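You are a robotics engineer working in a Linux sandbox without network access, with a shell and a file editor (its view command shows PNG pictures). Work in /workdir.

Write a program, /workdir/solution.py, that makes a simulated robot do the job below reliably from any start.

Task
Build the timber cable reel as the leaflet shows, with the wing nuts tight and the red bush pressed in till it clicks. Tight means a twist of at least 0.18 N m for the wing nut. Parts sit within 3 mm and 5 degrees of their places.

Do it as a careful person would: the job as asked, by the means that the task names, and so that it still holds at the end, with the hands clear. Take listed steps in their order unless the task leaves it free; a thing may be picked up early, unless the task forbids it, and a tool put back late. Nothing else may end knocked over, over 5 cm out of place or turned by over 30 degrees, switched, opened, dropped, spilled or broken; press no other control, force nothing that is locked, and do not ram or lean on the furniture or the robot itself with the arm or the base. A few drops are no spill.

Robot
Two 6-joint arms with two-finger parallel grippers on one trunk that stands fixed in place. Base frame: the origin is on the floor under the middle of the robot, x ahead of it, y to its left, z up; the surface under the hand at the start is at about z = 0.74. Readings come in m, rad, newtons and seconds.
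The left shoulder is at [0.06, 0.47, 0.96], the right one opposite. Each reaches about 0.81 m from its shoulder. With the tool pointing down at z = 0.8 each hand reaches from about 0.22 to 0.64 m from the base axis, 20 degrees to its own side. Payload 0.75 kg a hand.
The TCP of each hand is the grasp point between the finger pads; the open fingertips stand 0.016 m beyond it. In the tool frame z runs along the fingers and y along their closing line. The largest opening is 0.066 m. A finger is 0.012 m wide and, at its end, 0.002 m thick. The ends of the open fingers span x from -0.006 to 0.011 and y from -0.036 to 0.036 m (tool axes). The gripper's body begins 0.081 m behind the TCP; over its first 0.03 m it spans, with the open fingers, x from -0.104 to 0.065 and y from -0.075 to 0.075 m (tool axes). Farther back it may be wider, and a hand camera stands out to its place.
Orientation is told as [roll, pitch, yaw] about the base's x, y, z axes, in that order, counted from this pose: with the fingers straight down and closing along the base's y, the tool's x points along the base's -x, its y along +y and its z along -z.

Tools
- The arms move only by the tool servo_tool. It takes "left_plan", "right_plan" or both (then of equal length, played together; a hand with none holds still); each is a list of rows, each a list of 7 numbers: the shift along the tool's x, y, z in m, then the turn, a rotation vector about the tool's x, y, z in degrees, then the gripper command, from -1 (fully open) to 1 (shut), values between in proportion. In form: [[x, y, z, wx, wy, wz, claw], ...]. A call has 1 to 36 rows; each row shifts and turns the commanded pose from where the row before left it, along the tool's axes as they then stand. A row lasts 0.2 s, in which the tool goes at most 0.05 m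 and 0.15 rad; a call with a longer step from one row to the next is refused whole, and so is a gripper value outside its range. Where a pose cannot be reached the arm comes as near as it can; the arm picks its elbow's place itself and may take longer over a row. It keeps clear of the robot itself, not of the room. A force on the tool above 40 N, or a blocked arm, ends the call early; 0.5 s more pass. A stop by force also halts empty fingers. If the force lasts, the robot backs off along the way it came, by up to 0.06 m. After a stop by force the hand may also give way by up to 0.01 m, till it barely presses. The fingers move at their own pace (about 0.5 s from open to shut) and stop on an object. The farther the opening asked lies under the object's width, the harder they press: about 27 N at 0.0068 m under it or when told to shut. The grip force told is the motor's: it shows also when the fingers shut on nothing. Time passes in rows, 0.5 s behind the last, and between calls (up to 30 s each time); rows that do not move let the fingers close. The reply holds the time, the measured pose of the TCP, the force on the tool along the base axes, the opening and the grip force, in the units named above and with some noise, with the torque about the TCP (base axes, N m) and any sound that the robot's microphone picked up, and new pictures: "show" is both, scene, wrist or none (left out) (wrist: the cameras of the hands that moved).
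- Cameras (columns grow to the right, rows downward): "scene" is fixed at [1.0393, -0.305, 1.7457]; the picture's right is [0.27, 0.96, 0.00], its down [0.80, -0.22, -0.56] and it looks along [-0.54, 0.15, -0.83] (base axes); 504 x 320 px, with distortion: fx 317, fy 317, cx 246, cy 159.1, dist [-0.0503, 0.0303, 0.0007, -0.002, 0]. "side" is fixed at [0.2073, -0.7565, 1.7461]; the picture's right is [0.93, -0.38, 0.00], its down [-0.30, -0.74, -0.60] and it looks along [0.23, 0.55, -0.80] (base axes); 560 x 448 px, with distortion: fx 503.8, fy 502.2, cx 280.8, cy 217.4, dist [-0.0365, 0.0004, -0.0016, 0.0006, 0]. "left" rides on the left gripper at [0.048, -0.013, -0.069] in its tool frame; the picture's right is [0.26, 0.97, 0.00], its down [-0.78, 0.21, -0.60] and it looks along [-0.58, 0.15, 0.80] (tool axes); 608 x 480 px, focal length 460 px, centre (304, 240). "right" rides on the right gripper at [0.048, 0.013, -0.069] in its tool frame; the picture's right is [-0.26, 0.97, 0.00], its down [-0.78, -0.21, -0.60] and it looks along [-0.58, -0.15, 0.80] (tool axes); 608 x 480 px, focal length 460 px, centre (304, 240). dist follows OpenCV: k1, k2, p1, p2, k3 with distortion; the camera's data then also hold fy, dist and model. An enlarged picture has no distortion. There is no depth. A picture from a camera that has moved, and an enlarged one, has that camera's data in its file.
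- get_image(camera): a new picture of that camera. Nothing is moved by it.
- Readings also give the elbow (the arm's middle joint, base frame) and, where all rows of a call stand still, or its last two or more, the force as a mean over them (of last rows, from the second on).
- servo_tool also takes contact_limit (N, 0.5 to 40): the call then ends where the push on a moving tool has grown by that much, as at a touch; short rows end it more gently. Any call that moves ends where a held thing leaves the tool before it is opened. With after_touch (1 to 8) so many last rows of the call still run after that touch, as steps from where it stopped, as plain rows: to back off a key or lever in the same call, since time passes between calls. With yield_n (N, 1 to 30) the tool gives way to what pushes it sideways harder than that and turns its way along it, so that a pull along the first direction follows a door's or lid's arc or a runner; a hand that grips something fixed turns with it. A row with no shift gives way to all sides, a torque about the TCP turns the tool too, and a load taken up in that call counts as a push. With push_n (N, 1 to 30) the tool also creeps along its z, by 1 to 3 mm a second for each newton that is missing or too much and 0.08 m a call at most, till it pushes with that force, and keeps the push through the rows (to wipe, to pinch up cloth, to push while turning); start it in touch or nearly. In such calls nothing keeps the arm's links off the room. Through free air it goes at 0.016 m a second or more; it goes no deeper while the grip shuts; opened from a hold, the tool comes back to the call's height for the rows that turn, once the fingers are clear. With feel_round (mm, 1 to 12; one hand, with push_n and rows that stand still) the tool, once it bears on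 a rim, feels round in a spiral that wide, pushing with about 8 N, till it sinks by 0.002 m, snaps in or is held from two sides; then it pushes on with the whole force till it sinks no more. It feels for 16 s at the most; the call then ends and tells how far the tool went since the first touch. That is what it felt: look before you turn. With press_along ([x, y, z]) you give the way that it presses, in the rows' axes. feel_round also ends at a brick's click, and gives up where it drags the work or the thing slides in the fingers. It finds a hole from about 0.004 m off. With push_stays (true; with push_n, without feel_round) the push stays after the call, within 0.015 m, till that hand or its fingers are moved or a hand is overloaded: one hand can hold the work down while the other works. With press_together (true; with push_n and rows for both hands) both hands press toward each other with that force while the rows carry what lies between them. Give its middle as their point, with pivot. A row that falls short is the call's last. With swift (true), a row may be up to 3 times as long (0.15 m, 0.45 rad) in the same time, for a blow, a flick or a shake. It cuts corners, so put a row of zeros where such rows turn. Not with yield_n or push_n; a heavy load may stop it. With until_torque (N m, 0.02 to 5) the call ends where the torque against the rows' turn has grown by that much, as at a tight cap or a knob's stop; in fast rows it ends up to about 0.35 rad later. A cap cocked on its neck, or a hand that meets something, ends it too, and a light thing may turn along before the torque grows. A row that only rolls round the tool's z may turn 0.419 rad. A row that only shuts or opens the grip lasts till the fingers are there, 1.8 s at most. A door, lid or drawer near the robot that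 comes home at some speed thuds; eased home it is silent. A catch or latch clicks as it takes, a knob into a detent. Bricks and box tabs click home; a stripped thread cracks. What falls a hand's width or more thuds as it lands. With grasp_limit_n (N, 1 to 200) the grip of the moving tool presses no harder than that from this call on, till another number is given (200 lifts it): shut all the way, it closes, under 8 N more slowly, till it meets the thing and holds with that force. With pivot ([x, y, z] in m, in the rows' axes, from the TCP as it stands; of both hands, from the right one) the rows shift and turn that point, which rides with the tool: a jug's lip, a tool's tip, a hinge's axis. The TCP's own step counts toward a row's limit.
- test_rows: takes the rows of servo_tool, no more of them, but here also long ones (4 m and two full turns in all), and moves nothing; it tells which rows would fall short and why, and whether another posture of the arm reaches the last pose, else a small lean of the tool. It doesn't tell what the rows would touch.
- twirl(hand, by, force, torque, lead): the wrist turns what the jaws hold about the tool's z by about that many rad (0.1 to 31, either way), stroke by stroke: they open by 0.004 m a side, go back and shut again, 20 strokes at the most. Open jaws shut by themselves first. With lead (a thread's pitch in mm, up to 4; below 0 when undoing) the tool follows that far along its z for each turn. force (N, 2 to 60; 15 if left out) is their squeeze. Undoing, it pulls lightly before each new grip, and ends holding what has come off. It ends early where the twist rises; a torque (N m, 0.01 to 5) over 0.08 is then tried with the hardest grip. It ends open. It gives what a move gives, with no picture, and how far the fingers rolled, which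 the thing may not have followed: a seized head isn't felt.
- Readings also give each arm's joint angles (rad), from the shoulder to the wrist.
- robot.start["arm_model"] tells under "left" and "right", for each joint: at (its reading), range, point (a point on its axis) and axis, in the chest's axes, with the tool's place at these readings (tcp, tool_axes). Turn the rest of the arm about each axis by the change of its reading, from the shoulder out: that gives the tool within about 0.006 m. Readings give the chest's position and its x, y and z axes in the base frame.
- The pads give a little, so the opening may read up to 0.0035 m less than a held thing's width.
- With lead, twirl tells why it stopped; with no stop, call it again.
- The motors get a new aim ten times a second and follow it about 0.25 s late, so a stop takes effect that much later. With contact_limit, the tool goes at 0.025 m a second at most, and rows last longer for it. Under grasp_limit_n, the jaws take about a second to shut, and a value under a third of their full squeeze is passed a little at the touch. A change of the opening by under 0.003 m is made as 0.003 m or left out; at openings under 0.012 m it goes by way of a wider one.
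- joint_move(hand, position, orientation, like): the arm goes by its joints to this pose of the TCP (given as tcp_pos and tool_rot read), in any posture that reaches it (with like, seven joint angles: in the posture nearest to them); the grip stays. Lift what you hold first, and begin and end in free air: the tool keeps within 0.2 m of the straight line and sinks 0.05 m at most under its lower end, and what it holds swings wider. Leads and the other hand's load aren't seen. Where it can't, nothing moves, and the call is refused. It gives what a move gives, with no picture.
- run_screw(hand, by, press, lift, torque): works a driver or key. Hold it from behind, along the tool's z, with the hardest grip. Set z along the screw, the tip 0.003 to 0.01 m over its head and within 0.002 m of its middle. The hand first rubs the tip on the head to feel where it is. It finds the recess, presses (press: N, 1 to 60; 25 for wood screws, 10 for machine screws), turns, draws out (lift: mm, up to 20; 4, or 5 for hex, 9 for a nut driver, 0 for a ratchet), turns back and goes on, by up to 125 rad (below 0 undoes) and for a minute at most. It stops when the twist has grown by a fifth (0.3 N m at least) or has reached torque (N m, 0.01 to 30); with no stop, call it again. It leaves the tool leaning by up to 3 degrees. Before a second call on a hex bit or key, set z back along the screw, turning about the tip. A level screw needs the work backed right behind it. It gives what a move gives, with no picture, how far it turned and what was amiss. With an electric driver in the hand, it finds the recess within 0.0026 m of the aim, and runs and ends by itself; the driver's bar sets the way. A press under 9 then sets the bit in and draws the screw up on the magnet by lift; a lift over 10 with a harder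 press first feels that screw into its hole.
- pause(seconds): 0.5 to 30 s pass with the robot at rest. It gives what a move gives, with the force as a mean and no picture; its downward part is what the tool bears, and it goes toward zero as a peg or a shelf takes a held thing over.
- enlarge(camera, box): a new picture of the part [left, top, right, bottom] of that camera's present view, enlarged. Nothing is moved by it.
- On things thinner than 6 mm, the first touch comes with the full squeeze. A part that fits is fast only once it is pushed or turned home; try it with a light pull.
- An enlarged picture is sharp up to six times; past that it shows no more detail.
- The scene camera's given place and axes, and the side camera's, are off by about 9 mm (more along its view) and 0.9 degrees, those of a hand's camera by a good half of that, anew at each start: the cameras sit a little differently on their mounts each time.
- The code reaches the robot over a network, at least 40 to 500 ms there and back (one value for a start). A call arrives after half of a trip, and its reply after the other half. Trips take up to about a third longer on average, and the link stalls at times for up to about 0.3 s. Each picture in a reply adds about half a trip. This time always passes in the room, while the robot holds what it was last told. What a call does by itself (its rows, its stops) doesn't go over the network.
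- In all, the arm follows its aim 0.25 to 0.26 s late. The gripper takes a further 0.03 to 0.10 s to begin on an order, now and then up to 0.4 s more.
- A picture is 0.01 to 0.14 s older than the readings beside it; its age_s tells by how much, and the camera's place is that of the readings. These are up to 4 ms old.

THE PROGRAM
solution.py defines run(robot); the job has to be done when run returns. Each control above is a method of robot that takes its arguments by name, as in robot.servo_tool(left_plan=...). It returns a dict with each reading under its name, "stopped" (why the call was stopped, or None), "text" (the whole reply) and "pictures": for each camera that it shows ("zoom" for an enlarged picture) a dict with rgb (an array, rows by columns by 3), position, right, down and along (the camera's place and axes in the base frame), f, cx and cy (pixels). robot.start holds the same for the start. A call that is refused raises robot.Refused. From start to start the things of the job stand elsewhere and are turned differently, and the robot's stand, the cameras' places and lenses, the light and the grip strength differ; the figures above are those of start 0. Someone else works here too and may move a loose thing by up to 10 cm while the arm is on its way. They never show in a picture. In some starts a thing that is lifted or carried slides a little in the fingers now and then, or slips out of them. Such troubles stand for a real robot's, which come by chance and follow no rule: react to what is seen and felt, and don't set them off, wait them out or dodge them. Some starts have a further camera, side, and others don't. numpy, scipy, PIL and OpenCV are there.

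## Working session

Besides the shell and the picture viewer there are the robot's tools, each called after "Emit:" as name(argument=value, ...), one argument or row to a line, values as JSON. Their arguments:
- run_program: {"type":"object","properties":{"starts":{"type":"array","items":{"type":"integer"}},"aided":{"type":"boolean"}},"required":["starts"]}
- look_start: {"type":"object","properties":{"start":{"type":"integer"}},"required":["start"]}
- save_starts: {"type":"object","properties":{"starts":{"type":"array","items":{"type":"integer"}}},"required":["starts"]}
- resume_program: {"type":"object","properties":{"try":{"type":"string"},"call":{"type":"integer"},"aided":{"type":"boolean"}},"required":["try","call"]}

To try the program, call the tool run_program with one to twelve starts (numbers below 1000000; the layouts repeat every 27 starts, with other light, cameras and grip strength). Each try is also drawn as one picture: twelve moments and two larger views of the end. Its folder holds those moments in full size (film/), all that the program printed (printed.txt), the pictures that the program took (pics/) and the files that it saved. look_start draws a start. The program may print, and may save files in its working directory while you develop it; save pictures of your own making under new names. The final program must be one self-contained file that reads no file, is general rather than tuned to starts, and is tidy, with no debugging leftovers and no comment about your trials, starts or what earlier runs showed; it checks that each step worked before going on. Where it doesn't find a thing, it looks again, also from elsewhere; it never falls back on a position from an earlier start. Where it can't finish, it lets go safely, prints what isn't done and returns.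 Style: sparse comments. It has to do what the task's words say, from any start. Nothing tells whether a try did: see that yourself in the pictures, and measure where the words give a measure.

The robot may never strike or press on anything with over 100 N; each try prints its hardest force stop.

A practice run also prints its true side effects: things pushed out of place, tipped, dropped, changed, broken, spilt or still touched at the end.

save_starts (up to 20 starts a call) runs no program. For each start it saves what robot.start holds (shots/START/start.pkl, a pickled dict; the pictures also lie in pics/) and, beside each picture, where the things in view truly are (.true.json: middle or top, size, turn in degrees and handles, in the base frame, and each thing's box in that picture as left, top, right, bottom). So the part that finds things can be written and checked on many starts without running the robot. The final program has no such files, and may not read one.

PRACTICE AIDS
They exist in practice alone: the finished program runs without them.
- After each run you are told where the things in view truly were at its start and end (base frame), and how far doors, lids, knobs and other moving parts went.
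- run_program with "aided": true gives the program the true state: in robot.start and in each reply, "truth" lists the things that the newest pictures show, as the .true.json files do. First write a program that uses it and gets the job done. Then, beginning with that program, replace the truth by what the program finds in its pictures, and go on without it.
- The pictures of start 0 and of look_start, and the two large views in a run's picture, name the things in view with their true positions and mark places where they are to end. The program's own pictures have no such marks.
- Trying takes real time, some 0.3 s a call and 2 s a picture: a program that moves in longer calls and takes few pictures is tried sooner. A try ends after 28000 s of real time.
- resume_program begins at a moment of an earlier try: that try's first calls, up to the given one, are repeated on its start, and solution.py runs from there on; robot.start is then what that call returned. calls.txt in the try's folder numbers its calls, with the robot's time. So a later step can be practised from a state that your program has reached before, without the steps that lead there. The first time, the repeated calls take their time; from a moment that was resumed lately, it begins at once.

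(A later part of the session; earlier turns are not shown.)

```bash
cd /workdir; cat src/f_site.py; cat dev/t1.py; cat dev/off.py
```

```text
# ---------------------------------------------------------------- finding parts

WORK_LOW, WORK_HIGH = np.array([0.14, -0.84]), np.array([0.9, 0.76])


class Part:
    """A loose part and where it was seen."""

    def __init__(self, kind, T, rest, score=1.0):
        self.kind, self.T, self.rest, self.score = kind, T, rest, score
        self.failed, self.hops, self.doubts, self.begun = [], 0, 0, None

    @property
    def middle(self):
        return put(self.T, self.kind.middle)

    @property
    def support(self):
        return (self.T @ inv(self.rest.T))[2, 3]

    def rests(self):
        """The ways in which it may be set down."""
        return {self.kind.rests[0], self.rest} if self.rest in self.kind.rests else self.kind.rests

    def end_over_end(self):
        """The same lying tube or stave, with its other end taken for its top."""
        flip = pose(self.kind.middle * (0, 0, 2), rot(X * np.pi))
        rest = self.rest
        if rest not in self.kind.rests:
            rest = copy.copy(rest)
            rest.T = rest.T @ flip
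        return Part(self.kind, self.T @ flip, rest, self.score)

    def variants(self):
        """Its pose, turned and rocked as far as an outline seen from above leaves open."""
        middle = pose(self.kind.middle)
        rocked = [self.T @ middle @ pose(R=rot(rock)) for rock in self.rest.rocks]
        return [nudge(T, np.r_[np.zeros(5), yaw]) @ inv(middle) for T in rocked for yaw in self.rest.play]

    def tops(self):
        """Costs and points at which it can be pressed on from above without being tipped over."""
        centre, levels = put(self.T, self.kind.shape.hulls[0].mean(0)), self.kind.lowest(self.T) + np.arange(35, 0, -1) * MM
        found = []
        for shift in square(min(self.kind.radius, 0.09), max(self.kind.radius / 4, 0.021)):
            ray = np.c_[np.tile((centre + shift)[:2], (len(levels), 1)), levels]
            under = self.kind.shape.hides(put(inv(self.T), centre + shift + Z), put(inv(self.T), ray), 0.0)
            found += [(30 * norm(shift), ray[under.argmax()])] * bool(under.any() and not under[0])
        return sorted(found, key=first)[:16]

    def seated(self, seen, support):
        """The resting pose on that support which is nearest to a seen pose."""
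        R = seen[:3, :3] @ self.rest.T[:3, :3].T
        T = flat(0, 0, support, np.arctan2(R[1, 0] - R[0, 1], R[0, 0] + R[1, 1])) @ self.rest.T
        return moved(T, (put(seen, self.kind.middle) - put(T, self.kind.middle)) * (1, 1, 0))


def from_above(view, image, low, cell, size, z):
    """The image laid on the level z, with rows along x and columns along y."""
    R, t = view.camera[:3, :3].T, np.r_[low, z] - view.eye
    K = np.array([[view.f, 0, view.centre[0]], [0, view.f, view.centre[1]], [0, 0, 1]])
    H = K @ R @ np.stack([Y * cell, X * cell, t], 1)
    rows, columns = np.ogrid[:size[0], :size[1]]
    ahead = H[2, 0] * columns + H[2, 1] * rows + H[2, 2] > 0.02
    laid = cv2.warpPerspective(image, H, (int(size[1]), int(size[0])), flags=cv2.INTER_LINEAR | cv2.WARP_INVERSE_MAP)
    return laid * (ahead[..., None] if laid.ndim == 3 else ahead)


def outline_matches(view, kind, rest, support, window=None, count=6):
    """Poses at which a top of this outline is brighter than what lies round it."""
    cell, z = np.clip(rest.extent / 16, 1 * MM, 3 * MM), support + rest.level
    reach = 1.25 * (view.eye[2] - z)
    border = view.on_level(np.array([(0, 0), (1, 0), (0, 1), (1, 1)]) * view.size, z)[:, :2]
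    low = np.max([WORK_LOW, view.eye[:2] - reach, border.min(0) - kind.radius] + ([window[0]] if window else []), 0)
    high = np.min([WORK_HIGH, view.eye[:2] + reach, border.max(0) + kind.radius] + ([window[1]] if window else []), 0)
    size = ((high - low) / cell).astype(int)
    if size.min() < 20:
        return []
    bright = np.log((view.rgb.min(2) if kind.colour == 'steel' else view.rgb.max(2)).astype(np.float32) + 12)
    laid = blur(from_above(view, blur(bright, max(0.5, 0.4 * cell * view.f / reach)), low, cell, size, z), 0.7)
    slope = np.stack([cv2.Sobel(laid, cv2.CV_32F, *d, scale=0.125) for d in ((0, 1), (1, 0))], -1)
    shown = cv2.erode(from_above(view, view.open, low, cell, size, z).astype(np.float32), np.ones((3, 3)))
    slope = blur(slope * (shown / (np.linalg.norm(slope, axis=2) + 0.03))[..., None], 0.9)
    half = int(rest.extent / cell) + 2
    scores = []
    for yaw in rest.yaws:
        R = rot(Z * yaw)
        kernel = np.zeros((2 * half + 1, 2 * half + 1, 2), np.float32)
        spots = np.round((rest.outline.points @ R.T)[:, :2] / cell).astype(int) + half
        np.add.at(kernel, tuple(spots.T), (np.cross(Z, rest.outline.along) @ R.T)[:, :2] / len(spots))
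        scores.append(sum(cv2.filter2D(slope[..., k], -1, kernel[..., k], borderType=cv2.BORDER_CONSTANT) for k in (0, 1)))
    best = np.max(scores, axis=0)
    peaks = np.argwhere((best > 0.33) & (best == cv2.dilate(best, np.ones((half + 1,) * 2))))
    peaks = sorted(map(tuple, peaks), key=lambda peak: -best[peak])[:count]
    return [(flat(*(low + np.array(peak) * cell), support, rest.yaws[np.argmax([s[peak] for s in scores])]) @ rest.T,
             float(best[peak])) for peak in peaks]


def wooden_discs(view):
    """Middles of the flanges without a blue hub, for a camera whose pose is only roughly known."""
    cell = 8 * MM
    size = ((WORK_HIGH - WORK_LOW) / cell).astype(int)
    wood, blue, shown = (from_above(view, blur(mask, 1.5), WORK_LOW, cell, size, BENCH + PLY).astype(np.float32)
                         for mask in (view.hue('wood'), view.hue('blue'), view.open))
    radii = np.hypot(*np.ogrid[-20:21, -20:21]) * cell

    def share(mask, zone):
        kernel = (zone / zone.sum()).astype(np.float32)
        return cv2.filter2D(mask, -1, kernel) / np.maximum(cv2.filter2D(shown, -1, kernel), 0.6)

    score = share(wood, radii < 0.112) - share(wood, (radii > 0.13) & (radii < 0.16)) - 10 * share(blue, radii < 0.06)
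    peaks = np.argwhere((score > 0.55) & (score == cv2.dilate(score, np.ones((25, 25)))))
    return [(score[tuple(peak)], flat(*(WORK_LOW + peak * cell), BENCH)) for peak in peaks]


def has_colour(view, kind, rest, T):
    """Whether the top of the part, at that pose, has the colour that it should."""
    top = rest.outline.points + np.cross(Z, rest.outline.along) * min(rest.extent / 9, 3 * MM) + Z * rest.level
    points = put(T @ inv(rest.T), top)
    uv = view.project(points[view.shows(points)])
    if len(uv) < 0.5 * len(points):
        return False
    if kind is UPPER:
        hub = view.project(put(T, polygon(16.5 * MM, 31 * MM, 20)))
        return sample(view.hue('blue'), hub).mean() > 0.3
    wood, pale, red, blue = (sample(view.hue(name), uv) for name in ('wood', 'pale', 'red', 'blue'))
    return {'wood': np.maximum(wood, pale).mean() > 0.6, 'red': red.mean() > 0.6,
            'steel': (wood + red + blue).mean() < 0.5}[kind.colour]


def find_parts(views, kind, rests, supports, window=None, others=()):
    """The parts of that kind in the pictures, the surest first."""
    found = []
    for view in views:
        for rest, support in itertools.product(rests, supports):
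            for T, match in outline_matches(view, kind, rest, support, window, kind.count + 2):
                if has_colour(view, kind, rest, T):
                    T = best_pose([view], kind.shape, Part(kind, T, rest).variants(), square(2 * MM, 1 * MM), 2, others)[1]
                    fit = Fit([view], kind.shape, T, [4 * MM, 4 * MM, 3 * MM, 0.015, 0.015, 0.1], (5, 3, 2), others)
                    part = Part(kind, fit.T, rest, match * fit.share)
                    part.T = part.seated(fit.T, support)
                    found += [part] * (part.score > 0.3 and fit.seen > 20)
        view.shed()
    parts, apart = [], min(kind.radius, 16 * MM) * 1.1
    for part in sorted(found, key=lambda part: -part.score):
        twin = next((other for other in parts if norm((other.middle - part.middle)[:2]) < apart), None)
        if twin is None:
            parts.append(part)
        elif twin.rest is part.rest and norm(twin.middle - part.middle) < 6 * MM:
            twin.score += 0.15 * part.score
    return sorted(parts, key=lambda part: -part.score)


def unexplained(view, kind, others):
    """The view without the edges of known things, and without those far from the kind's colour."""
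    wanted = {'wood': np.maximum(view.hue('wood'), view.hue('pale')), 'red': view.hue('red'),
              'steel': view.rgb.min(2) * (1 - view.hue('wood')) > np.median(view.rgb.min(2))}[kind.colour]
    mask = cv2.dilate(wanted.astype(np.uint8), np.ones((7, 7), np.uint8))
    for shape, T in others:
        points, along = view.edges(shape, T, [thing for thing in others if thing[1] is not T])
        for ends in view.project(put(T, points[:, None] + along[:, None] * [[-0.5], [0.5]] * shape.step)):
            cv2.line(mask, *map(tuple, np.round(ends).astype(int).tolist()), 0, 5)
    plain = copy.copy(view)
    plain.grains = {5: 1.8 * blur(view.grain(0.5) * mask[..., None], 5)}
    return plain


def likely_poses(view, kind, starts, shifts):
    """The best few attitudes at each of the places where the picture is most like the part."""
    scans = [view.scan(kind.shape, T, shifts, 5, (), 60) for T in starts]
    scores = np.array([total / np.maximum(count, 1) for total, count in scans])
    rank = scores.max(0) / (1 + np.linalg.norm(shifts, axis=1) / 0.04)
    for count in (40, 25, 15, 15):
        near = np.linalg.norm(shifts - shifts[rank.argmax()], axis=1) < max(10 * MM, kind.radius / 2)
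        for k in np.argsort((scores * near).max(1))[-count:]:
            yield moved(starts[k], shifts[(scores[k] * near).argmax()])
        scores, rank = scores * ~near, rank * ~near


def find_tumbled(views, kind, place, reach, others):
    """The parts of that kind that lie or lean in any way over that place, the surest first."""
    def fit(pictures, T, reaches, play=1.0):
        return Fit(pictures, kind.shape, T, play * np.repeat([0.01, 0.2], 3), reaches, others, pivot=kind.middle)

    starts = [pose(place - R @ kind.middle, R) for R in kind.attitudes()]
    starts = [moved(T, Z * (place[2] - kind.lowest(T))) for T in starts]
    shifts, found = np.array([shift for shift in square(reach, 3 * MM) if norm(shift) < 1.1 * reach]), []
    for view in views:
        rough = [fit([view], T, (14, 9, 5, 3)) for T in likely_poses(unexplained(view, kind, others), kind, starts, shifts)]
        for single in sorted(rough, key=lambda single: single.share)[-10:]:
            sight = unit(put(single.T, kind.middle) - view.eye)
            for T in [single.T] + [fit(views, moved(single.T, sight * d * MM), (12, 7, 4, 2)).T for d in (0, -10, 10)]:
                checks = [fit([one], T, (14, 9, 5, 2), 0.3) for one in views]
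                share, seen = np.mean([(check.share, check.seen) for check in checks], axis=0)
                if share > (0.77 if kind in SMALL else 0.7) and seen > 30 and kind.lowest(T) > BENCH - 5 * MM:
                    found.append(as_it_lies(kind, T, share))
        if any(part.score > 0.85 for part in found):
            break
    return sorted(found, key=lambda part: -part.score)


def as_it_lies(kind, seen, score):
    """The part in a usual rest if the seen pose is near one, else in a rest of its own."""
    for rest, spin in itertools.product(kind.rests, np.arange(0, 2 * np.pi, kind.tumbles[1] or 0.05)):
        T = seen @ flat(0, 0, 0, spin)
        if lean_of(T @ inv(rest.T)) < 0.07 + 0.75 * np.abs(rest.rocks).max():
            part = Part(kind, T, rest, score)
            part.T = part.seated(T, max(put(T, kind.middle)[2] - put(rest.T, kind.middle)[2], BENCH))
            return part
    if kind.is_round:
        seen = seen @ flat(0, 0, 0, np.arctan2(-seen[2, 0], seen[2, 1]))
    foot = np.r_[put(seen, kind.middle)[:2], kind.lowest(seen)]
    return Part(kind, seen, Rest(moved(seen, -foot), 0, [polygon(kind.radius, 0, 8)], play=(-6, 0, 6)), score)


# ---------------------------------------------------------------- the bench and what stands on it

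CELL = 2 * MM
TRUNK_EDGE = np.array([0.189, 0.854])
GRID = np.round((WORK_HIGH - WORK_LOW) / CELL).astype(int)
CELLS = np.stack(np.meshgrid(*(WORK_LOW[k] + np.arange(GRID[k]) * CELL for k in (0, 1)), indexing='ij'), -1)
RACK_FLOOR, RACK_TOP, BOARD_TOP = 6 * MM, 18 * MM, 8 * MM
RACK = Shape(1).bulk(box((-93, 93), (-111, 111), (0, 6))).bulk(box((-79, 79), (-96, 96), (0, 18)))
BOARD = Shape(1).bulk(box((-24, 81), (-111, 111), (0, 8)))
for across in (-0.09, -0.03, 0.03, 0.09):
    BOARD.bulk(cylinder(7 * MM, 0, 15.5 * MM) + Y * across).bulk(cylinder(3 * MM, 0, 14.5 * MM) + (0.06, across, 0))


def cell_of(points):
    index = np.minimum(np.maximum((np.asarray(points)[..., :2] - WORK_LOW) / CELL + 0.5, 0), GRID - 1).astype(int)
    return index[..., 0], index[..., 1]


def grown(image, radius):
    n = 2 * int(round(radius / CELL)) + 1
    return cv2.dilate(image, cv2.getStructuringElement(cv2.MORPH_ELLIPSE, (n, n)))


def depth_in(mask):
    return cv2.distanceTransform(mask.astype(np.uint8), cv2.DIST_L2, 5) * CELL


def largest(mask):
    count, labels, stats, _ = cv2.connectedComponentsWithStats(mask.astype(np.uint8))
    return labels == 1 + np.argmax(stats[1:, 4]) if count > 1 else mask


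def distance_to(point):
    return np.linalg.norm(CELLS - point[:2], axis=2)


def paint(things):
    """The height over the bench of (shape, pose) pairs."""
    heights = np.zeros(GRID, np.float32)
    hulls = [put(T, hull) for shape, T in things for hull in shape.hulls]
    for hull in sorted(hulls, key=lambda hull: hull[:, 2].max()):
        outline = np.round((hull[:, 1::-1] - WORK_LOW[::-1]) / CELL * 16).astype(np.int32)
        cv2.fillConvexPoly(heights, cv2.convexHull(outline), float(hull[:, 2].max() - BENCH), shift=4)
    return heights


class Bench:
    """Where the bench top was seen, and how high the leaflet stands."""

    def __init__(self):
        self.plain, self.tints = np.zeros(GRID), {}

    def laid(self, view):
        colours = from_above(view, blur(view.rgb, 1.5), WORK_LOW, CELL, GRID, BENCH)
        near = distance_to(view.eye) < 1.3 * (view.eye[2] - BENCH)
        r, g, b = np.moveaxis(np.log(blur(colours, 1.0) + 4), 2, 0)
        return np.stack([g - r, g - b], -1), g, near & (from_above(view, view.open, WORK_LOW, CELL, GRID, BENCH) > 0.99)

    def learn_tint(self, views, flange):
        """The bench's colour for one camera, from round the lower flange."""
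        ring = np.abs(distance_to(at(flange)) - 0.145) < 0.012
        samples = np.vstack([tint[ring & shown] for tint, _, shown in map(self.laid, views)])
        counts = [(np.abs(samples - tint).max(1) < 0.03).sum() for tint in samples[::50]]
        self.tints[views[0].arm] = samples[::50][np.argmax(counts)]

    def add(self, view):
        tint, light, shown = self.laid(view)
        off = np.abs(tint - self.tints[view.arm]).max(2)
        if (shown & (off < 0.05)).sum() > 1500:
            light = light - np.median(light[shown & (off < 0.05)])
            self.plain += shown & (off < 0.06) & (light > -0.55) & (light < 0.35)

    def top(self, footprints):
        """The cells that are bench, given those on which known things stand."""
        known = (self.plain > 0) | (grown(footprints.astype(np.uint8), 10 * MM) > 0)
        return largest(depth_in(depth_in(~known) < 6 * MM) > 10 * MM)

    @staticmethod
    def leaflet(top):
        """The leaflet leans back from the front of the large notch that it hides in the bench top."""
        flanked = (np.cumsum(top, axis=1) > 0) & (np.cumsum(top[:, ::-1], axis=1) > 0)[:, ::-1]
        core = largest(depth_in(~top & flanked & (CELLS[..., 0] > 0.4)) > 30 * MM).astype(np.uint8)
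        if core.any():
            cv2.fillConvexPoly(core, cv2.convexHull(cv2.findNonZero(core)), 1)
        notch = (grown(core, 28 * MM) > 0) | (grown(core, 46 * MM) > 0) & ~top
        return np.minimum(np.cumsum(np.cumsum(notch, axis=0) > 0, axis=0) * CELL * 3.5, 0.34).astype(np.float32) * (notch | ~top)


class Room:
    """The room that a hand has above a map of heights."""

    def __init__(self, heights):
        self.layers = {margin: grown(heights, margin * MM) + BENCH for margin in (2, 6, 10, 20)}

    def over(self, points, margin):
        return float((points[:, 2] - self.layers[margin][cell_of(points)]).min())

    def cost(self, T, opening):
        """How tight it is for the hand at T; infinite where it would touch."""
        tips, body = hand_at(T, opening)
        if self.over(tips, 2) < -0.4 * MM or self.over(body, 6) < 3 * MM:
            return np.inf
        return (0.8 * (self.over(tips, 6) < -0.4 * MM) + 0.2 * (self.over(tips, 10) < -0.4 * MM)
                + 0.6 * (self.over(body, 10) < 8 * MM) + 0.2 * (self.over(body, 20) < 14 * MM))


def meets_trunk(T, opening, margin=0.0):
    return T[0, 3] < 0.46 and (np.vstack(hand_at(T, opening))[:, ::2] < TRUNK_EDGE + margin).all(1).any()


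def hand_at(T, opening):
    return (put(T, np.vstack(fingers(FINGER_SKIN, opening))),
            put(T, np.vstack([PALM_SKIN] + fingers(KNUCKLE_SKIN, opening))))
from off import *
import lib
lib.log=lambda *a:print('   ',*a)
ims=[]
def test(job,part,name):
    t=time.time(); print(name,part.kind.name,part.middle,round(lean_of(part.T)/DEG),len(part.tops()),len(job.ways_out(part)), 'shift', job.plan_shift(part) is not None)
    pl=job.plan_rake(part); print('   time',time.time()-t)
    marks=[part.middle]
    if pl:
        marks+=[at(pl[1]),part.middle+pl[2]]
        T=part.T; part.T=moved(T,pl[2]); print('   after', job.effort(part,job.heights(part))); part.T=T
    im=draw(job,marks,1)
    c=np.array(cell_of(part.middle)); r,cc=GRID[0]-1-c[0],GRID[1]-1-c[1]
    im=np.pad(im,((130,130),(130,130),(0,0)))[r:r+260,cc:cc+260]; im=cv2.resize(im,None,fx=1.5,fy=1.5,interpolation=cv2.INTER_NEAREST)
    cv2.putText(im,name,(3,16),0,.5,(255,255,255),1); ims.append(im)
for run,call,kind in (('028_start86',982,BUSH),('028_start93',774,STAVE),('029_start106',844,NUT),('029_start125',830,NUT),('030_start152',760,NUT),('031_start179',785,NUT),('031_start118',323,STAVE),('032_start233',361,STAVE)):
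    job=ck(run,call)
    for part in job.placed(kind)[:2]: test(job,part,run)
while len(ims)%4: ims.append(ims[0]*0)
cv2.imwrite('/workdir/v/a.png',np.vstack([np.hstack(ims[i:i+4]) for i in range(0,len(ims),4)]))
from lib import *
import gzip,os,time
_x=open('/workdir/src/x_dev.py').read()
exec(_x[_x.index('def _ids'):_x.index('class Fake')])
class Rob:
    class Refused(Exception): pass
    def __init__(s): s.start=pickle.load(open('/workdir/shots/0/start.pkl','rb'))
def ck(run,call):
    fs=sorted(glob.glob('/workdir/runs/%s/ck/*.pkl'%run))
    f=[f for f in fs if int(os.path.basename(f)[:4])<=call][-1]
    r=Rob(); job=restore(f,r)
    for k,v in Job(r).__dict__.items(): job.__dict__.setdefault(k,v)
    for p in job.loose:
        for k,v in Part(p.kind,p.T,p.rest).__dict__.items(): p.__dict__.setdefault(k,v)
    return job
def draw(job,marks=(),scale=1.4):
    h=job.heights()
    im=np.zeros(tuple(GRID)+(3,),np.uint8); im[job.top]=(70,110,70)
    im[h>0]=cv2.applyColorMap(np.clip(np.sqrt(h/0.34)*255,0,255).astype(np.uint8),cv2.COLORMAP_JET)[h>0]
    def px(p): c=cell_of(p); return int(c[1]),int(c[0])
    for a in job.arms:
        for r in (.4,.5,.58): cv2.circle(im,(int((a.base[1]-WORK_LOW[1])/CELL),int((a.base[0]-WORK_LOW[0])/CELL)),int(r/CELL),(200,200,200),1)
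    for m in marks: cv2.circle(im,px(m),3,(255,0,255),-1)
    for p in job.loose:
        if p.kind is NUT: cv2.line(im,px(p.middle),px(p.middle+p.T[:3,2]*.03),(255,255,255),1)
    return cv2.resize(im[::-1,::-1],None,fx=scale,fy=scale,interpolation=cv2.INTER_NEAREST)
```

```bash
cd /workdir/dev; cat ends.py; python3 ends.py 036; ls ../v | head -30; ls ../runs | tail -30; nproc
```

```text
import cv2,numpy as np,sys,glob,os
ims=[]
for d in sorted(glob.glob('/workdir/runs/%s_start*'%sys.argv[1])):
    fs=sorted(glob.glob(d+'/pics/*_right.png'),key=lambda f:int(os.path.basename(f).split('_')[0]))
    im=cv2.imread(fs[-1])[0:330,94:514].copy()
    cv2.putText(im,d.split('start')[-1],(4,22),0,.8,(0,255,255),2); ims.append(im)
while len(ims)%4: ims.append(ims[0]*0)
cv2.imwrite('/workdir/v/a.png',np.vstack([np.hstack(ims[i:i+4]) for i in range(0,len(ims),4)]))
a.png
b.png
c7.png
c8.png
scenes.png
t81.png
t82.png
t90.png
t93a.png
t93b.png
t98.png
031_start123
031_start124
031_start126
031_start128
031_start179
032_start206
032_start233
032_start260
032_start287
033_start260
034_start260
035_start300
035_start301
035_start302
035_start303
035_start304
035_start305
035_start306
035_start307
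035_start308
035_start309
036_start310
036_start311
036_start312
036_start313
036_start314
036_start315
036_start316
036_start317
036_start318
2
```

```bash
cd /workdir; cat src/d_parts.py; cat src/h_survey.py
```

```text
# ---------------------------------------------------------------- the hand

HALF_TIP = 4.8 * MM
KNUCKLE = np.array([(-32, 0, -45), (-32, 11, -45), (21, 3, -45), (21, 28, -45)]) * MM
FINGER = np.vstack([box((-0.85, 8.7), (0, 1.65), (15.7,)), KNUCKLE])
FINGER_SHADE = np.vstack([FINGER, KNUCKLE - Z * 17 * MM])


def fingers(points, width):
    return [(points + Y * width / 2) * (1, side, 1) for side in (-1, 1)]


def skin(corners, step):
    """Points on the faces of a convex body."""
    found = []
    for a, b, c in corners[ConvexHull(corners).simplices]:
        n = int(max(norm(b - a), norm(c - a), norm(c - b)) / step * 1.5) + 1
        found += [a + (b - a) * i / n + (c - a) * j / n for i in range(n + 1) for j in range(n + 1 - i)]
    found = np.vstack([corners, found])
    return found[np.union1d(np.arange(len(corners)), np.unique(np.round(found / step), axis=0, return_index=True)[1])]


def finger_edges():
    """The outline of the open fingers' ends, as their own camera sees it."""
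    shape = Shape(2 * MM)
    ends = np.array([(9, 1.65, 15.7), (15.15, 14.4, -14.3), (-1, 0, 15.7), (-11.15, 2.67, -14.3), (9, 0, 15.7)]) * MM
    for points in fingers(ends, OPENING):
        shape.line(points[0], points[1]).line(points[2], points[3]).line(points[2], points[4], 1 * MM)
    return shape, np.vstack(fingers(ends[[2, 4]], OPENING))


FINGER_EDGES, FINGER_TIPS = finger_edges()
FINGER_SKIN = skin(FINGER, 4 * MM)
PALM_SKIN = np.vstack([skin(piece, 12 * MM) for piece in (
    box((-27, 17), (-75, 75), (-75, -105)), box((38, 64), (-36, 36), (-68, -100)),
    box((-112, -30), (-30, 30), (-96, -145)), cylinder(42 * MM, -0.24, -0.1))])
KNUCKLE_SKIN = skin(box((-28, 21), (0, 24), (-45, -75)), 10 * MM)


class Grasp:
    """The tool's pose on a part, with the pads on contact and the fingertips bite beyond it.

    In a sure hold the opening reads no more than give under the width. A slantwise hold may turn the part."""

    def __init__(self, contact, closing, pointing, width, bite, room=6 * MM, cost=0.0, aside=0.0, give=4.7 * MM):
        R = np.stack([np.cross(closing, pointing), closing, pointing], 1)
        self.T = pose(contact - R @ (PAD + aside, 0, TIP - bite), R)
        self.contact, self.width, self.cost, self.give = np.asarray(contact, float), width, cost, give
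        self.opening = min(width + 2 * room, OPENING)
        self.tilt = float(np.arccos(np.clip(-pointing[2], -1, 1)))
        self.slantwise = 0.1 < abs(closing[2]) < 0.9


def low_grasp(contact, closing, down, tilt, width, depth, **more):
    """A leaning grasp whose lowest fingertip corner is that deep under the contact."""
    s, c, off = abs(np.sin(tilt)), np.cos(tilt), HALF_TIP * max(1 - abs(tilt) / 0.7, 0)
    return Grasp(contact, closing, rot(closing * tilt) @ down, width, depth * c - off * s,
                 aside=np.sign(tilt) * (off * c + depth * s - HALF_TIP), **more)


def fan(closings, tilts):
    """Closing and pointing directions, leaning from straight down about the closing line."""
    return [(n, rot(n * tilt * DEG) @ -Z, tilt * DEG) for n in closings for tilt in tilts]


AROUND = [heading(a) for a in np.arange(0, 360, 30) * DEG]


# ---------------------------------------------------------------- the parts (origins at their feet)

PLY, FLOOR, ROD_TOP = 16 * MM, 7 * MM, 126 * MM
DECK = 114 * MM
RIM_RADIUS = 120.25 * MM
THREAD, PITCH, SPIGOT = 6.7 * MM, 1.25 * MM, 7.5 * MM
RODS = polygon(56 * MM, 0, 4, np.pi / 4)


class Rest:
    """A way to lie on a flat top, with the outline seen from above at that level."""

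    def __init__(self, T, level, outlines, span=0, step=15, play=None, rocks=((0, 0, 0),), leans=()):
        self.T, self.level, self.yaws = T, level, np.arange(0, span or 1, step) * DEG
        self.releases = [(0, T), *leans]
        self.play, self.rocks = np.array(play or ((-12, -6, 0, 6, 12) if span else (0,))) * DEG, np.array(rocks) * DEG
        self.extent = float(np.linalg.norm(outlines[0][:, :2], axis=1).max())
        self.outline = Shape(max(1.2 * MM, self.extent / 30))
        for corners in outlines:
            self.outline.loop(corners * (1, 1, 0))


class Kind:
    """A sort of part. Tumbles are the lean and the spin, in degrees, within which all its looks occur."""

    def __init__(self, name, count, shape, colour, weight, rests, grasps, tumbles, close_up=None):
        self.name, self.count, self.shape, self.colour, self.weight = name, count, shape, colour, weight
        self.rests, self.grasps, self.tumbles, self.close_up = rests, grasps, np.array(tumbles) * DEG, close_up or shape
        self.is_round = not tumbles[1]
        corners = np.vstack(shape.hulls)
        self.middle = (corners.min(0) + corners.max(0)) / 2
        self.radius = float(np.linalg.norm(corners - self.middle, axis=1).max())
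        self.skin = np.vstack([skin(hull, max(8 * MM, self.radius / 6)) for hull in shape.hulls])

    def lowest(self, T):
        return float(put(T, self.skin)[:, 2].min())

    def attitudes(self):
        step = min(12 * MM / self.radius, 0.33) / (1 + self.is_round)
        return [rot(heading(way) * lean) @ rot(Z * spin) for lean in np.arange(0, self.tumbles[0] + step / 2, step)
                for way in np.linspace(0, 2 * np.pi, int(2 * np.pi * np.sin(lean) / step) + 2)[1:]
                for spin in np.arange(0, self.tumbles[1] or step, step)]


def annulus(outer, inner):
    return [polygon(outer, 0, 24), polygon(inner, 0, 16)[::-1]]


def oblong(length, width):
    return [np.array([(1, 1, 0), (-1, 1, 0), (-1, -1, 0), (1, -1, 0)]) * (length, width, 0) / 2]


def octagon(apothem, z):
    return polygon(apothem / np.cos(np.pi / 8), z, 8)


def rod_end(shape, rod, low, top):
    return shape.ring(2.8 * MM, top, rod, 1.2 * MM).drum(3.9 * MM, low, top - 3 * MM, rod).bulk(
        cylinder(4 * MM, low, top) + rod)


def lower_flange():
    shape = Shape(7 * MM).ring(RIM_RADIUS, PLY, step=4 * MM).ring(83.3 * MM, PLY).loop(octagon(61.9 * MM, PLY))
    shape.ring(81.4 * MM, 13.8 * MM, facing=(-1, 0.7)).ring(81.4 * MM, FLOOR, facing=(-1, -0.15))
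    shape.loop(octagon(63.8 * MM, 13.8 * MM), facing=(1, 0.7)).loop(octagon(63.8 * MM, FLOOR), facing=(1, -0.15))
    shape.ring(14.5 * MM, PLY, step=4 * MM).ring(10.4 * MM, FLOOR, step=4 * MM, facing=(-1, 0))
    for rod in RODS:
        rod_end(shape, rod, 99 * MM, ROD_TOP).drum(3.9 * MM, PLY, 99 * MM, rod, sides=False)
    return shape.bulk(cylinder(RIM_RADIUS, 0, PLY))


def upper_flange():
    shape = Shape(3 * MM).ring(RIM_RADIUS, PLY, step=5 * MM).ring(RIM_RADIUS, 0.3 * MM, step=8 * MM, facing=(1, -0.1))
    shape.ring(20 * MM, 31.6 * MM).ring(13.25 * MM, 31.6 * MM).ring(20 * MM, PLY, facing=(1, -0.1))
    arrow = np.array([(-24, 99.8), (8, 99.8), (8, 105), (26, 97), (8, 89), (8, 94.2), (-24, 94.2)])
    for k, rod in enumerate(RODS):
        shape.ring(4.6 * MM, PLY, rod, 1.5 * MM)
        shape.loop(put(flat(0, 0, PLY, k * np.pi / 2), np.c_[arrow, np.zeros(7)] * MM), 6 * MM)
    shape.drum(20 * MM, PLY, 31.6 * MM).drum(RIM_RADIUS, 0, PLY, sides=False)
    grasps = [Grasp(Z * 25 * MM, n, a, 40 * MM, 6.5 * MM - 5 * MM * abs(tilt), 9 * MM)
              for n, a, tilt in fan(AROUND, (0, -15, 15, 30))]
    rest = Rest(np.eye(4), PLY, [polygon(RIM_RADIUS, 0, 48)], play=range(-45, 45, 3))
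    return Kind('upper flange', 1, shape, 'wood', 3.5, [rest], grasps, (20, 90))


def tube():
    length = 114 * MM
    shape = Shape(5 * MM).drum(12.9 * MM, 0, length).ring(12.9 * MM, 0.7 * MM, step=3 * MM, facing=(1, -0.1))
    for z, up in ((length, 1), (0, -1)):
        shape.ring(12.2 * MM, z, step=2 * MM, facing=(0, up)).ring(10.4 * MM, z, step=2 * MM, facing=(0, up))
    rests = [Rest(np.eye(4), length, [polygon(10 * MM, 0, 24)[::-1]]),
             Rest(pose((-length / 2, 0, 13 * MM), rot(Y * np.pi / 2)), 13 * MM, oblong(length, 24 * MM), 180, 5)]
    grasps = [Grasp(Z * (length - 12 * MM), n, a, 26 * MM, 8 * MM, 8 * MM)
              for n, a, _ in fan(AROUND, (0, -15, 15, -30, 30, -45, 45, -60, 60, -75, 75))]
    return Kind('tube', 1, shape, 'steel', 1.0, rests, grasps, (90, 0))


def stave_profile(inset, z):
    a = np.linspace(-1, 1, 9) * np.arcsin((30.4 * MM - 1.2 * inset) / (81.5 * MM - inset))
    back = [heading(b) * (81.5 * MM - inset) - X * 73.05 * MM for b in a]
    face = [np.array([inset - 8.45 * MM, side * (26.05 * MM - 0.67 * inset), 0]) for side in (1, -1)]
    return np.array(back + face) + Z * z


def stave():
    """Its x points out of the reel, through the rounded back."""
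    top, shoulder, foot = stave_profile(0.65 * MM, 0.1), stave_profile(0, 98.4 * MM), stave_profile(0, 1.2 * MM)
    shape = Shape(4 * MM).loop(top, 2.5 * MM, (-1, -0.45)).loop(shoulder, 2.5 * MM, (1, 0.45))
    close_up = Shape(2 * MM).loop(top, 1.5 * MM).loop(shoulder, 1.2 * MM, (1, 0.45))
    for version in (shape, close_up):
        version.loop(foot, facing=(1, 0)).solid(np.vstack([top, shoulder, stave_profile(0, 0)]))
        for k in (0, 8, 9, 10):
            version.line(foot[k], shoulder[k])
    rests = [Rest(np.eye(4), 99 * MM, [shoulder], 360, 10)]
    for side, level, width in ((-1, 10.5 * MM, 60 * MM), (1, 16 * MM, 52 * MM)):
        T = pose((-side * 0.05, 0, 8.1 * MM), rot(Y * side * np.pi / 2))
        rests.append(Rest(T, level, oblong(0.1, width), 180, 5))
    # Leaning forward, the hand's camera sees the stave's foot.
    grasps = [Grasp(Z * 89 * MM, n, a, 16.2 * MM, 7 * MM, cost=1.2 * (tilt <= 0))
              for n, a, tilt in fan((X, -X), range(-75, 76, 15))]
    grasps += [Grasp((2 * MM, 0, 80 * MM), n, a, 59.7 * MM, 3 * MM, cost=1.5)
               for n, a, tilt in fan((Y, -Y), range(-90, 91, 15)) if abs(tilt) > 0.7]
    return Kind('stave', 8, shape, 'wood', 0.4, rests, grasps, (90, 360), close_up)


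def washer():
    shape = Shape(1.5 * MM).ring(11.7 * MM, 4 * MM).ring(5.15 * MM, 4 * MM).drum(12 * MM, 0, 4 * MM, sides=False)
    shape.ring(12 * MM, 0.3 * MM, step=3 * MM, facing=(1, -0.1))
    grasps = [low_grasp(Z * 2 * MM, n, -Z, tilt, 24 * MM, 2 * MM, give=3.1 * MM)
              for n, _, tilt in fan(AROUND, (0, -15, 15, -30, 30, 40))]
    # One that stands on its edge is taken from above and let go leaning, so that it falls flat.
    grasps += [Grasp(Z * 2 * MM, n, -Y, 24 * MM, 3 * MM, give=3.1 * MM) for n in (X, -X)]
    rest = Rest(np.eye(4), 4 * MM, annulus(11.7 * MM, 5.15 * MM), leans=[(3, pose(Z * 10.4 * MM, rot(X * 60 * DEG)))])
    return Kind('washer', 4, shape, 'steel', 0.1, [rest], grasps, (90, 0))


def wing_nut():
    """Its x runs along the wings."""
    wing = np.array([(7.7, 2.7), (14, 7), (17, 14), (16, 20), (12.4, 21), (5.8, 10)]) * MM
    shape = Shape(1.6 * MM).ring(7.9 * MM, 0.5 * MM).ring(7.9 * MM, 9.5 * MM).drum(7.9 * MM, 0, 10 * MM)
    shape.ring(5.1 * MM, 10 * MM, facing=(0, 1)).ring(5.1 * MM, 0, facing=(0, -1))
    for side in (-1, 1):
        faces = [np.c_[side * wing[:, 0], np.full(6, y), wing[:, 1]] for y in (-1.75 * MM, 1.75 * MM)]
        shape.solid(np.vstack(faces))
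        for face in faces:
            for a, b in zip(face, face[1:]):
                shape.line(a, b)
    half = np.c_[np.vstack([(7.9 * MM, 0), wing]) - (0, 10.5 * MM), np.zeros(7)]
    lying = pose((0, -10.5 * MM, 8 * MM), rot(-X * np.pi / 2))
    # Let go on the edge of its barrel, it falls upright.
    leans = [(0.3, pose(Z * 3.2 * MM, rot(X * side * 24 * DEG))) for side in (-1, 1)]
    rests = [Rest(np.eye(4), 10 * MM, annulus(7.7 * MM, 5.1 * MM), 180, play=range(-90, 90, 6), leans=leans),
             Rest(lying, 10 * MM, [np.vstack([half, half[::-1] * (-1, 1, 1)])], 360, 15,
                  rocks=[Z * roll for roll in range(-20, 21, 10)] + [X * -30])]
    grasps = [Grasp(Z * 14.5 * MM, n, a, 34 * MM, bite * MM, 5 * MM, cost + 0.7 * (0.7 < abs(tilt) < 1.2), give=2 * MM)
              for bite, cost in ((4.5, 0), (1.5, 1)) for n, a, tilt in fan((X, -X), range(-135, 136, 15))]
    # A lying nut that is hard to get at is taken by the barrel's ends, or slantwise.
    holds = [((0, -4.5, 5), Z, 10, 3.5, 1.5)]
    for hand in (-1, 1):
        for contact, slant, width in (((4 * hand, 0, 10), 1.11, 31), ((hand, 0, 13.5), 2.1, 32.7)):
            holds += [(contact, unit(Z + slant * hand * X), width, depth, cost) for depth, cost in ((4, 1.8), (2, 3.5))]
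    grasps += [low_grasp(np.array(contact) * MM, side * n, Y, tilt * DEG, width * MM, depth * MM, room=5 * MM, cost=cost)
               for contact, n, width, depth, cost in holds for side in (-1, 1)
               for tilt in (-47, -43, -30, -15, 0, 15, 30, 43, 47) if depth > 2 or abs(tilt) > 40]
    grasps += [Grasp(Z * 6 * MM, n, -Z, 16 * MM, 4 * MM, aside=-2 * MM) for n in (Y, -Y)]
    return Kind('wing nut', 4, shape, 'steel', 0.1, rests, grasps, (130, 180))


def bush():
    top = 14.5 * MM
    shape = Shape(2.5 * MM).ring(19.2 * MM, top).ring(10 * MM, top, facing=(0, 1)).drum(19.2 * MM, 7.5 * MM, top)
    shape.ring(19.2 * MM, 7.5 * MM, facing=(1, -0.1)).drum(12.8 * MM, 0, 7.5 * MM, sides=False)
    grasps = [Grasp(Z * 11.5 * MM, n, a, 38.4 * MM, 3 * MM, 7 * MM) for n, a, _ in fan(AROUND, (0, -15, 15, -30, 30, 45))]
    return Kind('bush', 1, shape, 'red', 0.1, [Rest(np.eye(4), top, annulus(19.2 * MM, 10 * MM))], grasps, (100, 0))


RIM = Shape(5 * MM).ring(RIM_RADIUS, PLY)
OUTLINE = Shape(5 * MM).ring(RIM_RADIUS, PLY, facing=(-1, 0)).ring(RIM_RADIUS, 0.5 * MM, facing=(1, 0))
LOWER = lower_flange()
KINDS = TUBE, STAVE, UPPER, WASHER, NUT, BUSH = tube(), stave(), upper_flange(), washer(), wing_nut(), bush()
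SMALL = WASHER, NUT, BUSH
BY_BARREL = NUT.grasps[-2:]
ON_COLLAR = [Grasp(Z * 14.5 * MM, n, -Z, 27 * MM, 0, 0) for n in AROUND]
BY_WINGS = Grasp(Z * 14.5 * MM, X, -Z, 34 * MM, 6.5 * MM, 5 * MM, aside=-PAD)


# ---------------------------------------------------------------- getting ready

LOOKOUTS = [(0.52, 0.22), (0.44, 0.16), (0.24, 0.16), (0.2, 0.34), (0.28, 0.4), (0.44, 0.4), (0.48, 0.58), (0.36, 0.58)]
AS_LAID_OUT = {TUBE: (0, 0), STAVE: (0, 6), UPPER: (0, 0), WASHER: (0, 16), NUT: (1, 3), BUSH: (0, 0)}
WITHIN_REACH = 0.478


class Site(Workplace):
    """Finds the parts and brings the lower flange within the right arm's reach."""

    def lookouts(self, arm):
        return [np.array([x, -y * arm.mirror, BENCH]) for x, y in LOOKOUTS]

    def reel_guesses(self):
        for arm in self.arms:
            self.park(arm)
        cameras = [name for name in ('scene', 'side') if name in self.robot.start['pictures']]
        views = [View(self.robot.get_image(camera=name)['pictures'][name]) for name in cameras]
        yield from sorted((disc for view in views for disc in wooden_discs(view)), key=lambda disc: -disc[0])
        for arm in self.arms:
            for target in self.lookouts(arm):
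                view = self.view_of(arm, target, 0.45)
                yield from wooden_discs(view) if view else []

    def first_sight(self):
        for _, guess in self.reel_guesses():
            view = self.view_of(self.right, at(guess), 0.38)
            fit = view and rough_lower(view, guess, 0.08)
            log('first sight', at(guess), fit and fit.share)
            if fit and fit.share > 0.62 and fit.seen > 150:
                return view, fit.T
        raise Trouble('the lower flange was not found')

    def calibrate(self, attempt):
        calibration = Calibration(self.arms, None)
        calibration.add(*self.first_sight())
        for arm in self.arms:
            views = [view for view in calibration.sightings if view.arm is arm]
            for seed, count in enumerate((8, 4, 0)):
                if not count:
                    raise Trouble('the sightings of the lower flange do not agree')
                for q in calibration.stations(arm, Room(self.ground), count, seed + 3 * attempt):
                    self.go(arm, arm.true(q), rest=1, show='wrist')
                    views.append(arm.look())
                    fit = rough_lower(views[-1], calibration.flange, 0.06)
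                    log('  station', round(fit.share, 2), fit.seen, gap(fit.T, calibration.flange) * 1e3)
                    views[-1].shed()
                    if fit.share > 0.65 and fit.seen > 150:
                        calibration.add(views[-1], fit.T)
                        calibration.solve()
                calibration.add_fingers(views)
                calibration.solve()
                arm.doubt = 13
                calibration.revise(views)
                calibration.solve()
                misses = calibration.misses([arm])
                log('calibrated', arm.side, len(misses), np.linalg.norm(misses, axis=-1), arm.error * 1e3, at(calibration.flange) * 1e3)
                if sum(norm(miss) < 6 for miss in misses) >= max(7, 0.75 * len(misses)):
                    break
            self.views += views + self.overview(arm)
        self.reel = calibration.flange

    def overview(self, arm, turn=0.0, distance=0.42):
        views = [view for view in (self.view_of(arm, target, distance, turn) for target in self.lookouts(arm)) if view]
        for view in views:
            view.wide = True
        return views

    def placed(self, kind):
        return [part for part in self.loose if part.kind is kind]

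    def missing(self, kind):
        return kind.count - len(self.placed(kind)) - sum(other is kind for other, _ in self.built)

    def is_new(self, part):
        known = [other.middle for other in self.placed(part.kind)]
        known += [put(self.reel @ seat, kind.middle) for kind, seat in self.built if kind is part.kind]
        return all(norm((part.middle - middle)[:2]) > min(part.kind.radius, 0.02) for middle in known)

    def enter(self, parts):
        """Takes up those of the found parts that are not yet known."""
        for part in parts:
            log('  found', part.kind.name, round(part.score, 2), part.middle * 1e3, round(lean_of(part.T) / DEG), self.is_new(part))
            if self.is_new(part) and part.score > 0.36 and self.missing(part.kind) > 0:
                if part.kind in (TUBE, STAVE) and lean_of(part.T) > 1.1:
                    part = min((part, part.end_over_end()), key=lambda way: self.effort(way, self.heights()))
                self.loose.append(part)

    def survey(self):
        for attempt in range(3):
            try:
                self.views = []
                self.calibrate(attempt)
                break
            except Trouble:
                if attempt == 2:
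                    raise
        for view in self.views:
            view.refresh()
        for arm in self.arms:
            self.bench.learn_tint([view for view in self.views if view.arm is arm and not view.wide], self.reel)
        views = [view for view in self.views if view.wide]
        for attempt in range(3):
            for kind, (rest, support) in AS_LAID_OUT.items():
                if self.missing(kind):
                    self.enter(find_parts(views, kind, [kind.rests[rest]], [BENCH + support * MM]))
            if attempt == 2 or not any(self.missing(kind) for kind in KINDS):
                break
            views = [view for view in self.views if not view.wide]
            if attempt:
                views = self.overview(self.left, 0.9, 0.36) + self.overview(self.right, -0.9, 0.36)
                self.views += views
        while self.views:
            self.bench.add(self.views.pop())
        self.map_ground()

    def map_ground(self):
        """Places the stave rack and the washer board by what stands on them, and the leaflet."""
        staves, washers = (np.array([part.middle for part in self.placed(kind)]) for kind in (STAVE, WASHER))
        if len(staves) < 5 or len(washers) < 2:
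            raise Trouble('the staves and washers were not found')
        yaw = np.angle(np.sum([np.exp(2j * yaw_of(part.T)) for part in self.placed(STAVE)]) * -1) / 2
        spread = staves @ rot(Z * yaw)
        rack = flat(*(rot(Z * yaw) @ (spread.min(0) + spread.max(0)) / 2)[:2], BENCH, yaw)
        offset = np.median(put(inv(rack), washers)[:, 0])
        holders = paint([(RACK, rack), (BOARD, rack @ flat(offset, 0, 0, np.pi * (offset > 0)))])
        self.top = self.bench.top(np.maximum(holders, paint([(LOWER, self.reel)] + self.things())) > 0)
        self.ground = np.maximum(holders, self.bench.leaflet(self.top))
        for part in self.placed(NUT):
            under = np.median(holders[cell_of(put(part.T, NUT.skin))])
            part.T = part.seated(part.T, BENCH + min(under, 8 * MM))
        log('rack', at(rack) * 1e3, yaw / DEG, offset)

    def sweep(self, target):
        """The cells that the lower flange passes on its way to the target."""
        start, way = at(self.reel)[:2], (target - at(self.reel))[:2]
        share = np.clip((CELLS - start) @ way / (way @ way + 1e-9), 0, 1)
        return np.linalg.norm(CELLS - start - share[..., None] * way, axis=2) < RIM_RADIUS + 0.02

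    def building_site(self):
        """The best place for the lower flange: near the right arm, with room left to hand parts over."""
        here, small = at(self.reel), [part for part in self.loose if part.kind is not UPPER]
        fixed = np.maximum(self.ground, paint([(UPPER.shape, part.T) for part in self.placed(UPPER)])) > 0
        clear, inside = depth_in(~fixed), depth_in(self.top)
        free = depth_in(self.top & ~fixed & (paint(self.things()) == 0))
        handover = (12 * np.maximum(distance_to(self.right.base) - 0.5, 0) + 25 * np.maximum(0.06 - free, 0)
                    + 5 * np.maximum(distance_to(self.left.base) - 0.5, 0) + 9 * (free < 0.04))
        places, handover = CELLS[::3, ::3][handover[::3, ::3] < 4], handover[::3, ::3][handover[::3, ::3] < 4]
        choices = []
        for span, turn in itertools.product(np.arange(0.42, 0.475, 0.01), np.arange(-0.5, 0.5, 0.015)):
            target = self.right.base * (1, 1, 0) + span * heading(bearing(here - self.right.base) + turn) + Z * BENCH
            path = here + np.linspace(0, 1, 30)[:, None] * (target - here)
            room = clear[cell_of(path)]
            if inside[cell_of(target)] > 0.1 and room.min() > min(room[0] - 3 * MM, 0.128):
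                blockers = sum(np.linalg.norm(path - part.middle, axis=1).min() < 0.165 for part in small if part.kind is not STAVE)
                passing = np.min(handover[np.linalg.norm(places - target[:2], axis=1) > 0.175], initial=4)
                cost = (3 * norm(target - here) + 0.3 * blockers + passing + 15 * max(span - 0.455, 0)
                        + 30 * max(0.145 - room[-1], 0) + 30 * max(0.125 - inside[cell_of(target)], 0))
                choices.append((cost, target))
        if not choices:
            raise Trouble('there is no room for the reel within reach')
        log('site', *min(choices, key=first))
        return min(choices, key=first)[1]

    def bring_near(self):
        """One step toward the building site: a part out of the way, or a pull on the flange."""
        target = self.building_site()
        swept = self.sweep(target)
        for part in self.loose:
            if part.kind not in (UPPER, STAVE) and swept[cell_of(put(part.T, part.kind.skin))].any():
                if self.ground[cell_of(part.middle)] == 0 and self.shift(part, taken=grown(swept.astype(np.uint8), 0.02) > 0):
                    return
        self.drag(target)

    def drag(self, target):
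        arm, room, way = self.right, Room(self.heights()), target - at(self.reel)
        choices = []
        for rod, turn, pitch in itertools.product(RODS, (0, 0.8, -0.8), (0, 0.25, 0.5, 0.75)):
            R = downward(bearing(at(self.reel) - arm.base) + turn, pitch)
            T = pose(put(self.reel, rod + Z * (ROD_TOP - 0.022)) - R @ (PAD, 0, TIP - 6 * MM), R)
            cost = self.access(arm, room, T, 0.034) + self.access(arm, Room(self.ground), moved(T, way), 0.034)
            choices.append((cost - 2 * unit(self.reel[:3, :3] @ rod) @ unit(way), inv(self.reel) @ T))
        cost, hold = min(choices, key=first)
        if cost == np.inf:
            raise Trouble('no rod of the lower flange is within reach')
        arm.opening = 0.034
        self.go(arm, self.reel @ hold @ BACK, rest=1, show='wrist')
        goal = self.sight_reel(arm.look()) @ hold
        if norm(target - at(self.reel) - way) < 0.01:
            arm.glide(goal, 0.015)
            arm.settle(goal, within=1.5 * MM, upright=4 * MM, tries=3)
            arm.opening = 0
            arm.send([np.zeros(6)] * 2)
            log('drag', way * 1e3, arm.width)
            if 3 * MM < arm.width < 11 * MM:
                start = arm.tool
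                arm.glide(moved(start, way), 0.008)
                self.reel = moved(self.reel, (at(arm.tool) - at(start)) * (1, 1, 0))
            arm.grip(0.034)
            arm.glide(arm.raised(arm.tool @ BACK, 0), 0.015)
            self.find_reel()

    def find_reel(self):
        """Looks for the reel near its last place, and takes it to have turned by the least that fits."""
        for arm, turn in itertools.product([arm for arm in self.arms if arm.part is None], (0, 0.9, -0.9)):
            view = self.view_of(arm, at(self.reel) + Z * self.decked * DECK, 0.36, turn)
            last = self.reel
            for self.reel in self.reel_places(view) if view else []:
                with contextlib.suppress(Moved):
                    return self.sight_reel(view)
            self.reel = last
        raise Moved()

    def reel_places(self, view):
        """Where the reel may be: where it was, or where its outline or the staves' tops show."""
        shape, seat = (DECK_SHAPE, UPPER_SEAT) if self.decked else (LOWER, np.eye(4))
        crown, last = Shape(5 * MM).ring(RIM_RADIUS, PLY), self.reel @ seat
        for _, T in [] if self.decked else self.on_reel(np.eye(4))[1:]:
            crown.loop(put(T, stave_profile(0, 0.1))).solid(put(T, STAVE.shape.hulls[0]))
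        turned = [last @ flat(0, 0, 0, a) for a in np.arange(-44, 45, 2) * DEG]
        for picture, sought, poses, reach in ((view, crown, turned[2::3], 0.01), (in_wood(view), OUTLINE, [last], 0.13),
                                              (view, crown, turned[2::3], 0.13)):
            T = best_pose([picture], sought, poses, square(reach, 5 * MM), 5)[1]
            T = Fit([view], crown, T, [0.02, 0.02, 2 * MM, 0.01, 0.01, 0.03], (14, 8, 4, 2)).T
            places = [moved(U, (at(T) - at(last)) * (1, 1, 0)) for U in turned]
            scores = [best_pose([view], shape, [U], square(2 * MM, 2 * MM), 2.5, self.on_reel(U @ inv(seat)))[0] for U in places]
            yield places[int(np.argmax(scores))] @ inv(seat)

    def on_reel(self, reel):
        return [(kind.shape, reel @ seat) for kind, seat in self.built if kind is not UPPER]

    def sight_reel(self, view, held=(), reach=6 * MM):
        """The reel's pose as this picture has it; it is also kept for later."""
        seen = self.see_reel(view, held, reach)
        if seen is None:
            raise Moved()
        self.reel = flat(seen[0, 3], seen[1, 3], BENCH, yaw_of(seen))
        return seen
```

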